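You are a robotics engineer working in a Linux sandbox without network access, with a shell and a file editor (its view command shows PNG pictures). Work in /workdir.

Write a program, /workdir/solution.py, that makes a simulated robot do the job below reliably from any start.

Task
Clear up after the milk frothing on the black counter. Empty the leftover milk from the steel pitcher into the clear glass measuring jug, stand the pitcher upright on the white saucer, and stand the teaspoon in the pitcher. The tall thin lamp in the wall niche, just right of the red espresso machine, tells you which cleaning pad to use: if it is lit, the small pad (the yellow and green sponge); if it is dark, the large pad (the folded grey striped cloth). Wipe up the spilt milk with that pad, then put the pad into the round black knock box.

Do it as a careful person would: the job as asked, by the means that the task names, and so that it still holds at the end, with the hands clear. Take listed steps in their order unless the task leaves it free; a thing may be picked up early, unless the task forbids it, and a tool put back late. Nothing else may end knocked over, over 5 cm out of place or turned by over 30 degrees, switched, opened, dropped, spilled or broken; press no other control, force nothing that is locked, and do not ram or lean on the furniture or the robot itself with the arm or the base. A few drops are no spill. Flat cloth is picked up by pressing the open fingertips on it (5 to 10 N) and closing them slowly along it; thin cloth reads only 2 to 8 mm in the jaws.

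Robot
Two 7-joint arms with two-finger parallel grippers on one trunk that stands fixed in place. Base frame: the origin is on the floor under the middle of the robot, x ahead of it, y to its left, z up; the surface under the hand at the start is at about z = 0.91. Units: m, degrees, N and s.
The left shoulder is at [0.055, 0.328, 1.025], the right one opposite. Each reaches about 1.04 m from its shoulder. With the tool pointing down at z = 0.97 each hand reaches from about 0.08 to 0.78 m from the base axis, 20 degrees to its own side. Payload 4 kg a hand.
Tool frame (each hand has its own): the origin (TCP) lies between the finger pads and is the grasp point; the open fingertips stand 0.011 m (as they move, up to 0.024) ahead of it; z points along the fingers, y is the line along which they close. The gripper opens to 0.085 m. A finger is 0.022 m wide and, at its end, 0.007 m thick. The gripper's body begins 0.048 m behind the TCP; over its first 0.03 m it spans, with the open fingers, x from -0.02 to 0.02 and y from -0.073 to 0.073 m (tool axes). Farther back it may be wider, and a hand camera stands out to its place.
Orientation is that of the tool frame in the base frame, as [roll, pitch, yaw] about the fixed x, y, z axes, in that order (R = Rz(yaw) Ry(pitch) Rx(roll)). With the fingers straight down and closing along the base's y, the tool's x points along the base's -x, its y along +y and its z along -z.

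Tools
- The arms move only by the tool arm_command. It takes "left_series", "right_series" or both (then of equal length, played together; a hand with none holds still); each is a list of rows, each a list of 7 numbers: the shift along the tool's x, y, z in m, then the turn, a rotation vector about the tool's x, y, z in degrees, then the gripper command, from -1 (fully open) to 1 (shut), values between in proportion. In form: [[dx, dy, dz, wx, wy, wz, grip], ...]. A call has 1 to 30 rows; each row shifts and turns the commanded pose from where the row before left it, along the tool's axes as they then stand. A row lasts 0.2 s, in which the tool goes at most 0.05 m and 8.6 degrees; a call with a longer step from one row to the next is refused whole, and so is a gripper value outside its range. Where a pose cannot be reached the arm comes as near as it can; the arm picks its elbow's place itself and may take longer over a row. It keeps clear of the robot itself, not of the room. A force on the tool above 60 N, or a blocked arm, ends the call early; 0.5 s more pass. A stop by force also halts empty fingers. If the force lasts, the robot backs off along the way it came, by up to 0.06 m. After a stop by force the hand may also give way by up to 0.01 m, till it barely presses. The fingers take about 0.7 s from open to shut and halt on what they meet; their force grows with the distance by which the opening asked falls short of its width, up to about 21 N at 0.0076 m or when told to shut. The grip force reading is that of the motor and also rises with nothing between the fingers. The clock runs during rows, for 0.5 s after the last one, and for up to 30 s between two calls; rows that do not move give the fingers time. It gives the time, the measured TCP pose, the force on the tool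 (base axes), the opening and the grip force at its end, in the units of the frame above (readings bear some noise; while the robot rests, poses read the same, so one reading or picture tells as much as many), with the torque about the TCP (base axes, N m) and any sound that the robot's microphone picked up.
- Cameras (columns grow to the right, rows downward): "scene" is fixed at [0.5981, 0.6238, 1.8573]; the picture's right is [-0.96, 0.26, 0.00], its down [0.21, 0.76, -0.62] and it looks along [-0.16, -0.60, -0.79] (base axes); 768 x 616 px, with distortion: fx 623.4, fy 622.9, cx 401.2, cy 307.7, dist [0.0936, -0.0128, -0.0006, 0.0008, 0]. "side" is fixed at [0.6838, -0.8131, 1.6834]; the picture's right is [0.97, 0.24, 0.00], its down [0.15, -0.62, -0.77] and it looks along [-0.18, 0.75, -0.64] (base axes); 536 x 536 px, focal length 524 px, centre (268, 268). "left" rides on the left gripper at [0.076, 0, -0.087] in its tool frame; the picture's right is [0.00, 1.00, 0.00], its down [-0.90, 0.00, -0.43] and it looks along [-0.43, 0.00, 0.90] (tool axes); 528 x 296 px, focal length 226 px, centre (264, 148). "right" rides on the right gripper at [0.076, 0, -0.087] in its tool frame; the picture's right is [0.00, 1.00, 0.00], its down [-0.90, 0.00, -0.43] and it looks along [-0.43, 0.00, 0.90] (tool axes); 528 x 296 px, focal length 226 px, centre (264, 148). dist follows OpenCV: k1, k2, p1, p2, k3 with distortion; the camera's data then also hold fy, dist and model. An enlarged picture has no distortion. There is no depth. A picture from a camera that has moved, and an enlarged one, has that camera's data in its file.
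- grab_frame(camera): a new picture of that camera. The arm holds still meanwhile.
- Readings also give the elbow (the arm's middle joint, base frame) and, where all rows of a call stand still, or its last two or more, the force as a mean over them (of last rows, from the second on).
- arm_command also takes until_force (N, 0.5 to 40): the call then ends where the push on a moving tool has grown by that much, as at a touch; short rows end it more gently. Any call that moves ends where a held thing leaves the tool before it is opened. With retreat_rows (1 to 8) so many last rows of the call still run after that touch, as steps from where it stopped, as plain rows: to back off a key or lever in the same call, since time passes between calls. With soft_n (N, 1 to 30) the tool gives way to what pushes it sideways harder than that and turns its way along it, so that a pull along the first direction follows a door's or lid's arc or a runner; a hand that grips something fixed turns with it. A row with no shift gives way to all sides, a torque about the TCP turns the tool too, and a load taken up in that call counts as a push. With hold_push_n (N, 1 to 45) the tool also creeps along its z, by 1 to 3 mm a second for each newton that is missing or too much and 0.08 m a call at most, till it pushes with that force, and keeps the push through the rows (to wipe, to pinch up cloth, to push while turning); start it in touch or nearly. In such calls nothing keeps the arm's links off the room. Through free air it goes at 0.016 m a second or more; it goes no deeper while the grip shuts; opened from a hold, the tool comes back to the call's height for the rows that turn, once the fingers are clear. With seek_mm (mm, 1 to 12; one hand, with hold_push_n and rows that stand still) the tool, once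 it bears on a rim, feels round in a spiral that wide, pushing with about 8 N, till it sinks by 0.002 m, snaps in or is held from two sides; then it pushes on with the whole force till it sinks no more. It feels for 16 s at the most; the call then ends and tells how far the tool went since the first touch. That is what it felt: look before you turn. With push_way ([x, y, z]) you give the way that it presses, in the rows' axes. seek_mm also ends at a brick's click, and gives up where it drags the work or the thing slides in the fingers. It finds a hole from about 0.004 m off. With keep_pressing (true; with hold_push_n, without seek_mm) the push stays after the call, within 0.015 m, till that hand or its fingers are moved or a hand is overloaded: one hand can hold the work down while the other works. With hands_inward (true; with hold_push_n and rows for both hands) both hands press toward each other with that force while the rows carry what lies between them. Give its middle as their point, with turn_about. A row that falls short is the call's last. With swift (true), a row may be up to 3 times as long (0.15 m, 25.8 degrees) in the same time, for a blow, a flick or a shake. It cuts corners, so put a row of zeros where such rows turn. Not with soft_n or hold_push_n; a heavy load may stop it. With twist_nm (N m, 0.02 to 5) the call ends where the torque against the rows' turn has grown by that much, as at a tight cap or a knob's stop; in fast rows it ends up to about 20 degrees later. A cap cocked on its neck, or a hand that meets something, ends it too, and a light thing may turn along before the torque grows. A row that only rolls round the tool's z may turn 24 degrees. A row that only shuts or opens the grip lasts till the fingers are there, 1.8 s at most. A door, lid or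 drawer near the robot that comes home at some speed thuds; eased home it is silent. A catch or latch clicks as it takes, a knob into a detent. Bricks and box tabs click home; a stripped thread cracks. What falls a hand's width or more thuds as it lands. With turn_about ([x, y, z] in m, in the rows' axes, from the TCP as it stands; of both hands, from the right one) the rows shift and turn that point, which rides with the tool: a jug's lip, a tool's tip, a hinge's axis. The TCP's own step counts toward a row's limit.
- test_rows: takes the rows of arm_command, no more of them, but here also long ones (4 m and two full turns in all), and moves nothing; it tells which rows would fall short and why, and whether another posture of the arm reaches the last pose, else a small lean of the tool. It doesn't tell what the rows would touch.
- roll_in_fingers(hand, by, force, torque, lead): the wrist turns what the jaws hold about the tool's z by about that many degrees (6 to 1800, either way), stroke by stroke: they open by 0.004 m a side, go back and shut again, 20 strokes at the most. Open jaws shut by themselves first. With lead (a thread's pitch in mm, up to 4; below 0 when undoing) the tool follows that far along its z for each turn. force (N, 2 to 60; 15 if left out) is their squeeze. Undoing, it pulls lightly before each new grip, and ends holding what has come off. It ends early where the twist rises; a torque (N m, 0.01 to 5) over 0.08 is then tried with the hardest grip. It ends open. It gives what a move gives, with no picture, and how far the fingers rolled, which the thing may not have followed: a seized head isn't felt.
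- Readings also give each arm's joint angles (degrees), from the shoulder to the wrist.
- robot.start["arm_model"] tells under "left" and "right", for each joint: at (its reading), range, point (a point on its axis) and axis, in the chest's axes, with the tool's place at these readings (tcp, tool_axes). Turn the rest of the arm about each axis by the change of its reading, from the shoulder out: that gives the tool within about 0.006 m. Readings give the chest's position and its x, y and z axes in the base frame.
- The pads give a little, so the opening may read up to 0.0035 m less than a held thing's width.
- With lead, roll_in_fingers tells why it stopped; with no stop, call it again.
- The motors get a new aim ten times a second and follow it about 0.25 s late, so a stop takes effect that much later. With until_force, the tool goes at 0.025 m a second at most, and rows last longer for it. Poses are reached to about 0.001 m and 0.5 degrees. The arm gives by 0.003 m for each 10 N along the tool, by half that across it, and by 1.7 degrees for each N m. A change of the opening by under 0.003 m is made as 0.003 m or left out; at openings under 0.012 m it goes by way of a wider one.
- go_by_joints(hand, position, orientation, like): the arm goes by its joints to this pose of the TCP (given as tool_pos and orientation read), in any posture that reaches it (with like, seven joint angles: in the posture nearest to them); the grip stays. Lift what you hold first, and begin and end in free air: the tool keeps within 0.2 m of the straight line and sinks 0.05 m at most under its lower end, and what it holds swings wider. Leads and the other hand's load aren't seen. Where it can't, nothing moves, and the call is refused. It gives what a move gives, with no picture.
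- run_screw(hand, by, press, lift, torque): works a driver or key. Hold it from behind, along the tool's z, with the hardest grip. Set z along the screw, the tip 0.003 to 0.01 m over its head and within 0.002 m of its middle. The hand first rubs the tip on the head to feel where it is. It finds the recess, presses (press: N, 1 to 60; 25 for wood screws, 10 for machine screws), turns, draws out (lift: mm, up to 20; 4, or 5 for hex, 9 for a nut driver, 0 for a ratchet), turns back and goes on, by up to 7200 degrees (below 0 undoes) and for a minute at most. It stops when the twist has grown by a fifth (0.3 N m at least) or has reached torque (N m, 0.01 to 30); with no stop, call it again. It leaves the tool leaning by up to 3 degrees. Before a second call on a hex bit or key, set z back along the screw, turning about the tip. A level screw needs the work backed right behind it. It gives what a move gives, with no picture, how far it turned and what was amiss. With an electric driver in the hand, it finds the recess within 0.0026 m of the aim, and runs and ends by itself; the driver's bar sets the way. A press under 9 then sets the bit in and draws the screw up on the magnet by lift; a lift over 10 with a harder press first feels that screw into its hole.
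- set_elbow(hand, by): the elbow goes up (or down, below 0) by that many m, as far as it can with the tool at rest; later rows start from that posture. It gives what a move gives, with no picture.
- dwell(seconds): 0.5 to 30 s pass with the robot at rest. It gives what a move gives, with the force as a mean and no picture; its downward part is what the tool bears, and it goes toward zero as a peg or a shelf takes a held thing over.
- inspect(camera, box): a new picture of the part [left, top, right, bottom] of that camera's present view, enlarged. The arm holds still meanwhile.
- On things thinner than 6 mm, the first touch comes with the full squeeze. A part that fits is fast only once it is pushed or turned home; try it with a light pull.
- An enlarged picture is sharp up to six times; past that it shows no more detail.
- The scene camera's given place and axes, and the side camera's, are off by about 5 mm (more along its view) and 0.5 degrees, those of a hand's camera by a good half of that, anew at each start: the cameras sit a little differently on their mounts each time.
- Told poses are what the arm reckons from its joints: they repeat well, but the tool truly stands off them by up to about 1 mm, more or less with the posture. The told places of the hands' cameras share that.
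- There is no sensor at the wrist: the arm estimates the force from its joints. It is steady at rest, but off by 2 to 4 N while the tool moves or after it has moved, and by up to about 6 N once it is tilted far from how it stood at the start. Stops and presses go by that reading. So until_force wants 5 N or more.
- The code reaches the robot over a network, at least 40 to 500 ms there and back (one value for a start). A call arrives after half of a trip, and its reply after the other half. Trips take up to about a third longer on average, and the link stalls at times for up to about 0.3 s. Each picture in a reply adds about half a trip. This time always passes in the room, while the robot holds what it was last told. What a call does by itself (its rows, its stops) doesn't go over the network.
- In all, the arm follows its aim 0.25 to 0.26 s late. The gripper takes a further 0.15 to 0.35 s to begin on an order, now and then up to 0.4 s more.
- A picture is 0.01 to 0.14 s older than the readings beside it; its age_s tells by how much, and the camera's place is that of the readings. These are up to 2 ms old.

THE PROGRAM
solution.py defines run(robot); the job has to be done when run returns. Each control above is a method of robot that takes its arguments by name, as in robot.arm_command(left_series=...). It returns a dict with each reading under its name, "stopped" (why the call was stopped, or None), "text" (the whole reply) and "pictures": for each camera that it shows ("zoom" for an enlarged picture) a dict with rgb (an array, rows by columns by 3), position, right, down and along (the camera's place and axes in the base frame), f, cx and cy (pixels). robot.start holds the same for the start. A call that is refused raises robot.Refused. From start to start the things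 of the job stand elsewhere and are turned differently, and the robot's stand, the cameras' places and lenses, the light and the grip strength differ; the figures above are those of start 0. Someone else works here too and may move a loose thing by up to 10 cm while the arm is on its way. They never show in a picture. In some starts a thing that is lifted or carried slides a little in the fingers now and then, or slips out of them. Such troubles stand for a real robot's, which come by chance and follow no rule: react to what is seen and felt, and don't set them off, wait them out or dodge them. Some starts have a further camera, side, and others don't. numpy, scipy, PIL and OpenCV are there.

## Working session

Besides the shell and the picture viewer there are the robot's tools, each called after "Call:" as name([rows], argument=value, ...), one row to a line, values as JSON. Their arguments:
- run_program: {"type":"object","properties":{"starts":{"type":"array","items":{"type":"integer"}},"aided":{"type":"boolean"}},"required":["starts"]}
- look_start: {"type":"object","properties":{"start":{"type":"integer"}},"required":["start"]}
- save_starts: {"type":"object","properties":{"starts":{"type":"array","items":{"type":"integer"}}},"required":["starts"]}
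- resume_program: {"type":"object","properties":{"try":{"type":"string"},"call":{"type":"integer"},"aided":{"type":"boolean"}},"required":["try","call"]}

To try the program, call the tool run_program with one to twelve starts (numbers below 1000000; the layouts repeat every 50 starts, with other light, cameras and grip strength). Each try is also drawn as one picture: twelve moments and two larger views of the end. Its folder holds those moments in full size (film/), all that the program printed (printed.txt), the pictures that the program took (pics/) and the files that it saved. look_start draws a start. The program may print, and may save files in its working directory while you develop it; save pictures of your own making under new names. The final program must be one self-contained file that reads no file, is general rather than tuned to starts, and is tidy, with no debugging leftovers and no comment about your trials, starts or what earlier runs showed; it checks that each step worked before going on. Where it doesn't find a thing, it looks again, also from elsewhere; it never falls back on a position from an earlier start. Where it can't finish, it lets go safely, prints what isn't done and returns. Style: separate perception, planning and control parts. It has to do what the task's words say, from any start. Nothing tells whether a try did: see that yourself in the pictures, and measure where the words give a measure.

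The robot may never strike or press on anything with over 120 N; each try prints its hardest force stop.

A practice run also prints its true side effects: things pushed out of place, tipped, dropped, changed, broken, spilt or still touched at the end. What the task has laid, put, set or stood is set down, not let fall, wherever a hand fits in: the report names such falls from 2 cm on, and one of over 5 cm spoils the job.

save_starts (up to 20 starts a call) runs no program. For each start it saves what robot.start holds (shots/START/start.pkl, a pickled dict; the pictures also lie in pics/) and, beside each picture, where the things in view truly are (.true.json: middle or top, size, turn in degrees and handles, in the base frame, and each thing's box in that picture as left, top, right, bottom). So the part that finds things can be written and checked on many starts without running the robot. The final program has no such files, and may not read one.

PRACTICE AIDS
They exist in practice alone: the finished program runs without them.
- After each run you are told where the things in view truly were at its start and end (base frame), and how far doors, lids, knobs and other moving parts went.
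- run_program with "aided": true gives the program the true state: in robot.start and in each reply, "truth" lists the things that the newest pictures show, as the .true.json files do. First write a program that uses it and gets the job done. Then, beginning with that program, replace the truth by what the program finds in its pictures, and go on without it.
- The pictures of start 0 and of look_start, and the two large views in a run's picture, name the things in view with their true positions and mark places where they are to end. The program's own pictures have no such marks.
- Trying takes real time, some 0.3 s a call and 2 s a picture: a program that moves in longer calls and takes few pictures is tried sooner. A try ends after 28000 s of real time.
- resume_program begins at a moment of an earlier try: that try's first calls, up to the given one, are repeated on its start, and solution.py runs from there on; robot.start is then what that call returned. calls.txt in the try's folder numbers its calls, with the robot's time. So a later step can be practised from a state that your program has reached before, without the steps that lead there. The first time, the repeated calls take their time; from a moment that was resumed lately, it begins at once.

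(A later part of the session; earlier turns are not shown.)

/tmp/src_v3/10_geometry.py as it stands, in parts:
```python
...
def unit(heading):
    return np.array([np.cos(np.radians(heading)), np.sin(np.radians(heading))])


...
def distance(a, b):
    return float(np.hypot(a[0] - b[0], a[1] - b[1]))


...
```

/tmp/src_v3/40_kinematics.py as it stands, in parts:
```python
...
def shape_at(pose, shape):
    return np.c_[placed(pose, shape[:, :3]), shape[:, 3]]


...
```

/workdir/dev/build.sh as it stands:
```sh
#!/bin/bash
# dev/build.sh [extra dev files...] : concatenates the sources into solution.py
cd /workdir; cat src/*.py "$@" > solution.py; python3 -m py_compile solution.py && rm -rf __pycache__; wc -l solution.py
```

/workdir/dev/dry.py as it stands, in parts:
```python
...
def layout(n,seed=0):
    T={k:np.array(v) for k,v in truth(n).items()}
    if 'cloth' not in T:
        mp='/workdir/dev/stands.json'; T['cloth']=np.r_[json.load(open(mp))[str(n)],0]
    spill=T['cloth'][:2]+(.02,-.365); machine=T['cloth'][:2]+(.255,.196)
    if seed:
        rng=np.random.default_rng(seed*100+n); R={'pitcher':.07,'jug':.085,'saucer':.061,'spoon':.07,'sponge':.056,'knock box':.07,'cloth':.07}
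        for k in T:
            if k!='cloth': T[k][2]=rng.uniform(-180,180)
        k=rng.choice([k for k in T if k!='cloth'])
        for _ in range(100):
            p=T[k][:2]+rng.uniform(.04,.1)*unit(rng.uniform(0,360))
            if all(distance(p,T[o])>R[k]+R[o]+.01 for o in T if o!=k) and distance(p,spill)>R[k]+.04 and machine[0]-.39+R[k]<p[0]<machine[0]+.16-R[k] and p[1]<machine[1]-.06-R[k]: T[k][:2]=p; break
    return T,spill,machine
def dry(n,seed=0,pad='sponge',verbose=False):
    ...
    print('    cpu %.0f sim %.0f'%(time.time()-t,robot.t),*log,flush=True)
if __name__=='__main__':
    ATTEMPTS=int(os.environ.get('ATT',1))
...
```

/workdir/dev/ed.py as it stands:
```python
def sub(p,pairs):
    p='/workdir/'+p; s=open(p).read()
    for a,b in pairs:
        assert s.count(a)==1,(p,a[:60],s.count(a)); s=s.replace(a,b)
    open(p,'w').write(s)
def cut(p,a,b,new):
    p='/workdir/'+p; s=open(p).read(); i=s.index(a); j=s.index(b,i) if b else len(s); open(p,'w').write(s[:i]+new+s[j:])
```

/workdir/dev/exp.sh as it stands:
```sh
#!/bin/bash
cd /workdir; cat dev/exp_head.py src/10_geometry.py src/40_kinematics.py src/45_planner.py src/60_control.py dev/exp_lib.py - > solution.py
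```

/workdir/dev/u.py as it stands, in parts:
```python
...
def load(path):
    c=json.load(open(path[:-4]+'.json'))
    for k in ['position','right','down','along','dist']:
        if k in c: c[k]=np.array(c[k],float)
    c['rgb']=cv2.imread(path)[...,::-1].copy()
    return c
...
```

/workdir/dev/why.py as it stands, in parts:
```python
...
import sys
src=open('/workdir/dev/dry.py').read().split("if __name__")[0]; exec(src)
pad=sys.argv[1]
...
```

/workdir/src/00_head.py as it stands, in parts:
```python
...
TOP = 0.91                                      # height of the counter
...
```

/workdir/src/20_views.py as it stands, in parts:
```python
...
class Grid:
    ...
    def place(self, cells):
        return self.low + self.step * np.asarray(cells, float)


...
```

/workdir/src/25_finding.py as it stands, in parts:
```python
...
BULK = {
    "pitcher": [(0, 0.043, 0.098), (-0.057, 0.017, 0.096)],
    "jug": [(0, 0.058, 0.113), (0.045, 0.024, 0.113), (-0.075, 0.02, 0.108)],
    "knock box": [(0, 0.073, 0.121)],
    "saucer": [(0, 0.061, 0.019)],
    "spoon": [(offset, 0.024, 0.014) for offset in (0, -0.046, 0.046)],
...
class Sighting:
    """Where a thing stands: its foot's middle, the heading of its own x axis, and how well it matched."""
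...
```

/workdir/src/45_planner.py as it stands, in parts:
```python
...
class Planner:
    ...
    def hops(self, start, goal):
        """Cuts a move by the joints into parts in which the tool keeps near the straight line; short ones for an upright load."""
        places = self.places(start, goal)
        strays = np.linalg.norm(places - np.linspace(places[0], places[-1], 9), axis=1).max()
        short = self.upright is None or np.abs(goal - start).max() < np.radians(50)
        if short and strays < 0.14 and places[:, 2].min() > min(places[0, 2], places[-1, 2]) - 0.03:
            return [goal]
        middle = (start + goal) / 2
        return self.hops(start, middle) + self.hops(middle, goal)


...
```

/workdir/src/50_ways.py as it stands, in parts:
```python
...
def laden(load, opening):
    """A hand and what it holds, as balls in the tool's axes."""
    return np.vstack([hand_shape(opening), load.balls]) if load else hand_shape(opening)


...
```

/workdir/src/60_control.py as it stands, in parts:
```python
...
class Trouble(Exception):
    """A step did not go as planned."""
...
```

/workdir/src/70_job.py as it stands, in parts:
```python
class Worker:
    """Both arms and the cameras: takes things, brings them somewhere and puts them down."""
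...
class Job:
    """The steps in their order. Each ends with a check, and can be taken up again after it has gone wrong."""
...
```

```bash
cd /workdir && python3 - <<'EOF'
exec(open('/workdir/dev/ed.py').read())
sub('src/45_planner.py',[('''        """Cuts a move by the joints into parts in which the tool keeps near the straight line; short ones for an upright load."""''',
'''        """Cuts a move by the joints into short parts in which the tool keeps near the straight line."""'''),
('''        short = self.upright is None or np.abs(goal - start).max() < np.radians(50)
''','''        short = np.abs(goal - start).max() < np.radians(100 if self.upright is None else 50)
''')])
EOF
cat > dev/nudge.py <<'EOF'
"""dry run in which one thing is moved at one of the looks at it: python3 dev/nudge.py STARTS SEED"""
import sys
exec(open('/workdir/dev/dry.py').read().split("if __name__")[0])
R={'pitcher':.07,'jug':.085,'saucer':.061,'spoon':.07,'sponge':.056,'knock box':.07,'cloth':.07}
CASES=[('pitcher',1),('jug',1),('jug',2),('saucer',1),('saucer',2),('spoon',1),('pitcher',3),('pitcher',4),('sponge',1),('knock box',1),('knock box',2)]
def patch(job,robot):
    sc=job.scene; rng=np.random.default_rng(CUR*7+SEED); name,when=CASES[(CUR+SEED)%len(CASES)]; count=[0]; print('[%s %d]'%(name,when),end=' ')
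    def sight(n,near=None):
        t=sc.things.get(n)
        if t: t.score=1.
        if n==name and t:
            count[0]+=1
            if count[0]==when:
                for _ in range(200):
                    p=t.place[:2]+rng.uniform(.03,.1)*unit(rng.uniform(0,360)); m=sc.machine
                    balls=np.vstack([shape_at(a.pose,laden(a.load,.085)) for a in job.worker.arms]); balls=balls[balls[:,2]-balls[:,3]<TOP+BULK[n][0][2]]
                    if all(distance(p,o.place)>R[n]+R[k] for k,o in sc.things.items() if k!=n) and distance(p,sc.spill.mean(0))>R[n]+.04 and m[0]-.39+R[n]<p[0]<m[0]+.14-R[n] and p[1]<m[1]-.1-R[n] and all(distance(p,b)>R[n]+b[3] for b in balls):
                        t=sc.things[n]=Sighting(np.r_[p,TOP],t.yaw+rng.uniform(-30,30),1.); break
                else: print('(not moved)',end=' ')
        return t
    sc.sight=sight
ATTEMPTS=3; SEED=int(sys.argv[2])
for CUR in eval(sys.argv[1]): dry(CUR,0)
EOF
(timeout 560 python3 dev/nudge.py "range(0,17)" 0 > /tmp/a.txt 2>&1 & timeout 560 python3 dev/nudge.py "range(17,33)" 0 > /tmp/b.txt 2>&1; wait); cat /tmp/a.txt /tmp/b.txt | sed -e ':a' -e 'N;$!ba' -e 's/All done.\n *\(cpu [0-9]* sim [0-9]*\)[^\n]*/OK \1/g' | cut -c1-200
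```

```text
[pitcher 1] 0 0: OK cpu 20 sim 226
[jug 1] 1 0: OK cpu 11 sim 221
[jug 2] 2 0: empty_pitcher: the jug has been moved
OK cpu 7 sim 202
[saucer 1] 3 0: OK cpu 6 sim 187
[saucer 2] 4 0: (not moved) OK cpu 6 sim 186
[spoon 1] 5 0: OK cpu 5 sim 166
[pitcher 3] 6 0: (not moved) OK cpu 6 sim 177
[pitcher 4] 7 0: (not moved) OK cpu 6 sim 196
[sponge 1] 8 0: OK cpu 14 sim 216
[knock box 1] 9 0: OK cpu 15 sim 223
[knock box 2] 10 0: bin_pad: the knock box has been moved
OK cpu 11 sim 235
[pitcher 1] 11 0: OK cpu 7 sim 187
[jug 1] 12 0: OK cpu 7 sim 209
[jug 2] 13 0: empty_pitcher: the jug has been moved
OK cpu 6 sim 195
[saucer 1] 14 0: OK cpu 13 sim 235
[saucer 2] 15 0: (not moved) OK cpu 6 sim 202
[spoon 1] 16 0: OK cpu 5 sim 177
[pitcher 3] 17 0: (not moved) OK cpu 13 sim 219
[pitcher 4] 18 0: (not moved) OK cpu 6 sim 186
[sponge 1] 19 0: OK cpu 6 sim 201
[knock box 1] 20 0: OK cpu 5 sim 194
[knock box 2] 21 0: bin_pad: the knock box has been moved
OK cpu 27 sim 245
[pitcher 1] 22 0: OK cpu 7 sim 179
[jug 1] 23 0: OK cpu 13 sim 210
[jug 2] 24 0: empty_pitcher: the jug has been moved
OK cpu 26 sim 218
[saucer 1] 25 0: OK cpu 14 sim 205
[saucer 2] 26 0: (not moved) OK cpu 8 sim 206
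[spoon 1] 27 0: OK cpu 7 sim 181
[pitcher 3] 28 0: (not moved) OK cpu 6 sim 199
[pitcher 4] 29 0: (not moved) OK cpu 7 sim 179
[sponge 1] 30 0: OK cpu 5 sim 176
[knock box 1] 31 0: OK cpu 15 sim 241
[knock box 2] 32 0: (not moved) OK cpu 7 sim 204
```

```bash
cd /workdir && sed -e 's/rng.uniform(.03,.1)/rng.uniform(.03,.15)/' -e 's/ and all(distance(p,b)>R\[n\]+b\[3\] for b in balls)//' dev/nudge.py > /tmp/nudge2.py; (timeout 560 python3 /tmp/nudge2.py "[4,6,7,15,17]" 0 > /tmp/a.txt 2>&1 & timeout 560 python3 /tmp/nudge2.py "[18,26,28,29]" 0 > /tmp/b.txt 2>&1; wait); cat /tmp/a.txt /tmp/b.txt | sed -e ':a' -e 'N;$!ba' -e 's/All done.\n */OK /g' | cut -c1-200
```

```text
[saucer 2] 4 0: stand_pitcher: the saucer has been moved
OK cpu 5 sim 200 r0.8/3 r0.5/2 r0.3/2 r0.6/1 r0.3/1 r0.6/2 l0.9/2[0.2] l0.4/1 l1.5/2[0.8]
[pitcher 3] 6 0: OK cpu 6 sim 212 r0.6/4 r0.6/2 r0.5/2 r0.3/1 r0.6/2 r0.6/1 r0.5/1 r0.3/1 l0.7/1[0.2] l0.5/1 l1.3/2[0.6]
[pitcher 4] 7 0: stand_spoon: the pitcher has been moved
OK cpu 6 sim 244 r1.7/2[0.6] r0.8/2 r0.5/4 r0.4/1 r0.7/2 r0.5/1 r0.7/2 r0.3/1 l1.3/2[0.4] l0.5/1 l3.3/2[2.2]
[saucer 2] 15 0: stand_pitcher: the saucer has been moved
OK cpu 5 sim 211 r1.8/2[0.6] r0.7/5 r0.5/2 r0.3/1 r0.3/1 r0.7/2 l0.8/1[0.2] l0.3/1 l1.6/4[0.7]
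[pitcher 3] 17 0: stand_pitcher: the pitcher does not stand in the middle of the saucer
OK cpu 12 sim 262 r0.3/1 r1.3/2[0.6] r0.5/2 r0.5/2 r0.8/3 r0.3/1 r1.0/2[0.2] r0.9/2 l1.2/1[0.6] l0.6/1 l1.4/2[0.7]
[pitcher 4] 18 0: stand_spoon: the pitcher has been moved
OK cpu 7 sim 240 r0.9/2 r0.6/2 r0.4/2 r0.4/1 r0.7/2 r0.5/1 r0.9/2[0.2] r0.4/1 l0.5/1 l0.3/1 l0.9/4[0.4]
[saucer 2] 26 0: stand_pitcher: the saucer has been moved
OK cpu 8 sim 218 r0.6/1 r0.5/6 r0.6/2 r0.5/1 r0.4/1 r0.7/2 l0.9/1[0.4] l0.4/1 l1.5/2[0.7]
[pitcher 3] 28 0: OK cpu 7 sim 247 r0.5/1 r0.6/6 r0.5/2 r0.4/1 r0.6/2 r0.6/1 r1.8/2[0.6] r0.6/2 l1.0/1[0.6] l0.4/1 l1.5/3[0.7]
[pitcher 4] 29 0: stand_spoon: the pitcher has been moved
OK cpu 9 sim 237 l0.9/3 l0.5/2 l0.3/2 r0.6/1 r0.7/2 r0.5/1 r1.0/2[0.2] r0.4/1 l1.2/2[0.4] l0.4/1 l1.1/2[0.7]
```

```bash
cd /workdir && cat > dev/inject.py <<'EOF'


# ---- dev only: made-up faults
_LEFT = dict(_FAULTS)
def _fault(key):
    if _LEFT.get(key, 0) > 0:
        _LEFT[key] -= 1
        raise Trouble('made up: ' + key)
_bring = Worker.bring
def _b(self, arm, errand):
    r = _bring(self, arm, errand); _fault('%s at %s' % (arm.load.name, errand.target)); return r
Worker.bring = _b
_sp = Job.stand_pitcher
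def stand_pitcher(self):
    _sp(self); _fault('stood')
Job.stand_pitcher = stand_pitcher
if _CLOTH:
    def read_lamp(view): return False
_ap = Worker.approach; _SHIFTED = set()
def _app(self, errand, choose):
    if errand.target in _NUDGE and errand.target not in _SHIFTED:
        _SHIFTED.add(errand.target); t = self.scene.things[errand.target]
        self.scene.things[errand.target] = replace(t, place=t.place + (-0.045, 0.04, 0), yaw=t.yaw + 15)
    return _ap(self, errand, choose)
Worker.approach = _app
EOF
echo "_FAULTS={'pitcher at saucer':2,'stood':1}; _CLOTH=True; _NUDGE=()" > /tmp/cfg.py; dev/build.sh dev/debug.py /tmp/cfg.py dev/inject.py
```

```text
1961 solution.py
```

Call:
run_program(starts=[55,57,70], aided=true)

```text
start 55: the program ran to its end; ended at 527 s after 330 calls; force stops 0; side effects: bar cloth was pushed out of place; sponge was laid on the spill, not wiped over it; picture: runs/029_start55/film.png
truly, at the start (base frame, m): milk pitcher middle [0.449, -0.311, 0.958], turned 16.0 degrees; measuring jug middle [0.619, -0.066, 0.966], turned -81.0 degrees; saucer middle [0.738, -0.263, 0.919], turned 79.0 degrees; teaspoon middle [0.456, -0.135, 0.917], turned 63.0 degrees; sponge middle [0.387, 0.111, 0.926]; knock box middle [0.8, 0.24, 0.97], turned 70.0 degrees; bar cloth middle [0.479, 0.481, 0.913], its own corners [[0.427, 0.525, 0.911], [0.425, 0.519, 0.913], [0.426, 0.518, 0.914], [0.429, 0.522, 0.917]], 28% lying open; right steam arm middle [0.764, 0.633, 1.205], turned to 0.0 degrees (shut 0.0, open 100.0)
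truly, at the end (base frame, m): milk pitcher middle [0.723, -0.259, 0.972], turned 1.0 degrees; measuring jug middle [0.619, -0.066, 0.966], turned -81.0 degrees; saucer middle [0.738, -0.262, 0.919], turned 78.0 degrees; teaspoon middle [0.756, -0.265, 0.995], turned 163.0 degrees; sponge middle [0.387, 0.111, 0.926]; knock box middle [0.8, 0.24, 0.97], turned 70.0 degrees; right steam knob middle [0.711, 0.688, 1.346], turned to -0.0 degrees (shut 0.0, open 120.0)
truly, parts that move: right steam arm turns from 0 (shut) to 100 (open) degrees: 0 at the start, 0 to 0 on the way, 0 at the end; right steam knob turns from 0 (shut) to 120 (open) degrees: -0 at the start, -0 to -0 on the way, -0 at the end
stand_pitcher: made up: pitcher at saucer
stand_pitcher: made up: pitcher at saucer
stand_pitcher: made up: stood
wipe_up: milk is left on the counter
All done.

start 57: the program ran to its end; ended at 785 s after 321 calls; force stops 0; side effects: sponge was laid on the spill, not wiped over it; picture: runs/029_start57/film.png
truly, at the start (base frame, m): milk pitcher middle [0.474, -0.432, 0.958], turned 105.0 degrees; measuring jug middle [0.792, -0.213, 0.966], turned 100.0 degrees; saucer middle [0.792, -0.448, 0.919], turned 10.0 degrees; teaspoon middle [0.4, -0.175, 0.917], turned -164.0 degrees; sponge middle [0.41, 0.154, 0.926]; knock box middle [0.713, 0.505, 0.97], turned -59.0 degrees; bar cloth middle [0.479, 0.431, 0.913], its own corners [[0.427, 0.475, 0.911], [0.425, 0.469, 0.913], [0.426, 0.468, 0.914], [0.429, 0.472, 0.917]], 28% lying open
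truly, at the end (base frame, m): milk pitcher middle [0.779, -0.452, 0.972], turned 15.0 degrees; measuring jug middle [0.792, -0.213, 0.966], turned 100.0 degrees; saucer middle [0.792, -0.448, 0.919], turned 10.0 degrees; teaspoon middle [0.802, -0.458, 0.992], turned 118.0 degrees; sponge middle [0.41, 0.154, 0.926]; knock box middle [0.713, 0.505, 0.97], turned -59.0 degrees; right steam knob middle [0.711, 0.638, 1.346], turned to -0.0 degrees (shut 0.0, open 120.0); bar cloth middle [0.479, 0.431, 0.913], its own corners [[0.427, 0.475, 0.911], [0.425, 0.469, 0.913], [0.426, 0.468, 0.914], [0.429, 0.472, 0.917]], 28% lying open; right steam arm middle [0.764, 0.583, 1.205], turned to 0.0 degrees (shut 0.0, open 100.0)
truly, parts that move: right steam arm turns from 0 (shut) to 100 (open) degrees: 0 at the start, 0 to 0 on the way, 0 at the end; right steam knob turns from 0 (shut) to 120 (open) degrees: -0 at the start, -0 to -0 on the way, -0 at the end; wall television button slides from 0 (shut) to 2 (open) mm: -0 at the start, -0 to -0 on the way, -0 at the end
stand_pitcher: made up: pitcher at saucer
stand_pitcher: made up: pitcher at saucer
stand_pitcher: made up: stood
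wipe_up: no arm has a way to the cloth
wipe_up: no arm has a way to the cloth
wipe_up: no arm has a way to the cloth
wipe_up: no arm has a way to the cloth
wipe_up: no arm has a way to the cloth
wipe_up: no arm has a way to the cloth
wipe_up: no arm has a way to the cloth
wipe_up: no arm has a way to the cloth
Not done: wipe up the spilt milk; put the pad into the knock box

start 70: the program ran to its end; ended at 281 s after 49 calls; force stops 0; side effects: sponge was laid on the spill, not wiped over it; picture: runs/029_start70/film.png
truly, at the start (base frame, m): milk pitcher middle [0.381, -0.431, 0.958], turned 130.0 degrees; measuring jug middle [0.541, -0.144, 0.966], turned 90.0 degrees; saucer middle [0.784, -0.475, 0.919], turned -69.0 degrees; teaspoon middle [0.47, -0.29, 0.917], turned 154.0 degrees; sponge middle [0.323, 0.181, 0.926]; knock box middle [0.773, 0.375, 0.97], turned -172.0 degrees; bar cloth middle [0.429, 0.381, 0.913], its own corners [[0.377, 0.425, 0.911], [0.375, 0.419, 0.913], [0.376, 0.418, 0.914], [0.379, 0.422, 0.917]], 28% lying open; right steam arm middle [0.714, 0.533, 1.205], turned to 0.0 degrees (shut 0.0, open 100.0); right steam knob middle [0.661, 0.588, 1.346], turned to -0.0 degrees (shut 0.0, open 120.0)
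truly, at the end (base frame, m): milk pitcher middle [0.381, -0.431, 0.958], turned 130.0 degrees; measuring jug middle [0.541, -0.144, 0.966], turned 90.0 degrees; saucer middle [0.784, -0.475, 0.919], turned -69.0 degrees; teaspoon middle [0.47, -0.29, 0.917], turned 154.0 degrees; sponge middle [0.323, 0.181, 0.926]; knock box middle [0.773, 0.375, 0.97], turned -172.0 degrees; right steam knob middle [0.661, 0.588, 1.346], turned to -0.0 degrees (shut 0.0, open 120.0); right steam arm middle [0.714, 0.533, 1.205], turned to 0.0 degrees (shut 0.0, open 100.0); bar cloth middle [0.429, 0.381, 0.913], its own corners [[0.377, 0.425, 0.911], [0.375, 0.419, 0.913], [0.376, 0.418, 0.914], [0.379, 0.422, 0.917]], 28% lying open; wall television button middle [0.757, -0.599, 1.431], slid to -0.0 (shut 0.0, open 0.002)
truly, parts that move: right steam arm turns from 0 (shut) to 100 (open) degrees: 0 at the start, 0 to 0 on the way, 0 at the end; right steam knob turns from 0 (shut) to 120 (open) degrees: -0 at the start, -0 to -0 on the way, -0 at the end; wall television button slides from 0 (shut) to 2 (open) mm: -0 at the start, -0 to -0 on the way, -0 at the end
empty_pitcher: no arm has a way to the pitcher
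empty_pitcher: no arm has a way to the pitcher
empty_pitcher: no arm has a way to the pitcher
empty_pitcher: no arm has a way to the pitcher
empty_pitcher: no arm has a way to the pitcher
empty_pitcher: no arm has a way to the pitcher
empty_pitcher: no arm has a way to the pitcher
empty_pitcher: no arm has a way to the pitcher
Not done: empty the pitcher into the jug; stand the pitcher on the saucer; stand the teaspoon in the pitcher; wipe up the spilt milk; put the pad into the knock box
```

```bash
cd /workdir; ls runs | tail -8; ls runs/029_start70; head -c 6000 runs/029_start70/log.txt
```

```text
028_start85
028_start86
028_start87
028_start88
028_start89
029_start55
029_start57
029_start70
calls.txt
film
film.png
log.txt
pics
printed.txt
solution.py
views.pkl
STEP look_round #0
  PLAN left cost 0.80/0.00 hd 25 dsc 45 cam -0.7 [0.45 0.27 1.28] [  38   -9    0   88 -140  -79  -63]
#1 5/9 go_ l   [0.5421, 0.0321, 1.528] F [2.6, 1.8, -2.9] o 0.0851 0.0 [-3, 1, -2, -1, 1, 1, -2]  
#2 8/15 go_ l   [0.6069, 0.1872, 1.4869] F [2.5, 1.4, -1.6] o 0.0851 0.0 [1, 0, 0, 0, 0, 0, 0]  
#3 12/23 go_ l   [0.4501, 0.2698, 1.2808] F [0.9, 0.5, -0.9] o 0.0851 0.1 [2, 0, 1, 0, 0, 0, 0]  
  MACHINE [0.668 0.568]
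  PLAN left cost 0.66/0.00 hd -15 dsc 45 cam 0.7 [0.4  0.37 1.33] [-37 -18   0  85 -34  83  47]
#6 17/34 go_ l   [0.5605, 0.3163, 1.6157] F [2.7, 1.8, -1.8] o 0.0851 0.0 [2, 0, 1, 0, 0, -1, 1]  
#7 22/44 go_ l   [0.4, 0.3701, 1.33] F [1.3, 0.5, -0.5] o 0.0851 0.1 [3, 0, 2, 0, 1, -1, -1]  
  PLAN right cost 0.46/0.00 hd 15 dsc 45 cam 0.7 [ 0.4  -0.37  1.33] [-37 -18   0  85 -34  83  47]
#8 25/51 go_ r   [0.3218, -0.2832, 1.2839] F [-2.4, -1.5, -1.1] o 0.0851 0.0 [1, 0, 1, 0, 0, 0, 0]  
#9 28/58 go_ r   [0.3996, -0.3701, 1.3301] F [-2.5, -1.6, -2.1] o 0.0851 0.0 [3, 0, 2, 0, 1, -1, -1]  
  SURVEY pitcher 0.371 -0.420 130 s0.65 err 1 -2 -0
  SURVEY jug 0.543 -0.124 90 s0.28 err 2 -0 -0
  SURVEY knock box 0.772 0.378 97 s0.56 err -1 3 -1
  SURVEY saucer 0.785 -0.475 0 s0.89 err 1 -0 -0
  SURVEY spoon 0.471 -0.291 155 s0.61 err 1 -1 1
  SURVEY sponge 0.322 0.183 126 s0.74 err -1 2 -0
  SURVEY cloth 0.429 0.380 104 s0.76 err -3 -1 0
STEP empty_pitcher #17
TROUBLE no arm has a way to the pitcher
TROUBLE no arm has a way to the pitcher
TROUBLE no arm has a way to the pitcher
TROUBLE no arm has a way to the pitcher
TROUBLE no arm has a way to the pitcher
TROUBLE no arm has a way to the pitcher
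TROUBLE no arm has a way to the pitcher
TROUBLE no arm has a way to the pitcher
TROUBLE no arm has a way to the pitcher
TROUBLE no arm has a way to the pitcher
TROUBLE no arm has a way to the pitcher
TROUBLE no arm has a way to the pitcher
TROUBLE no arm has a way to the pitcher
TROUBLE no arm has a way to the pitcher
TROUBLE no arm has a way to the pitcher
TROUBLE no arm has a way to the pitcher
STEP let_go #45
END
```

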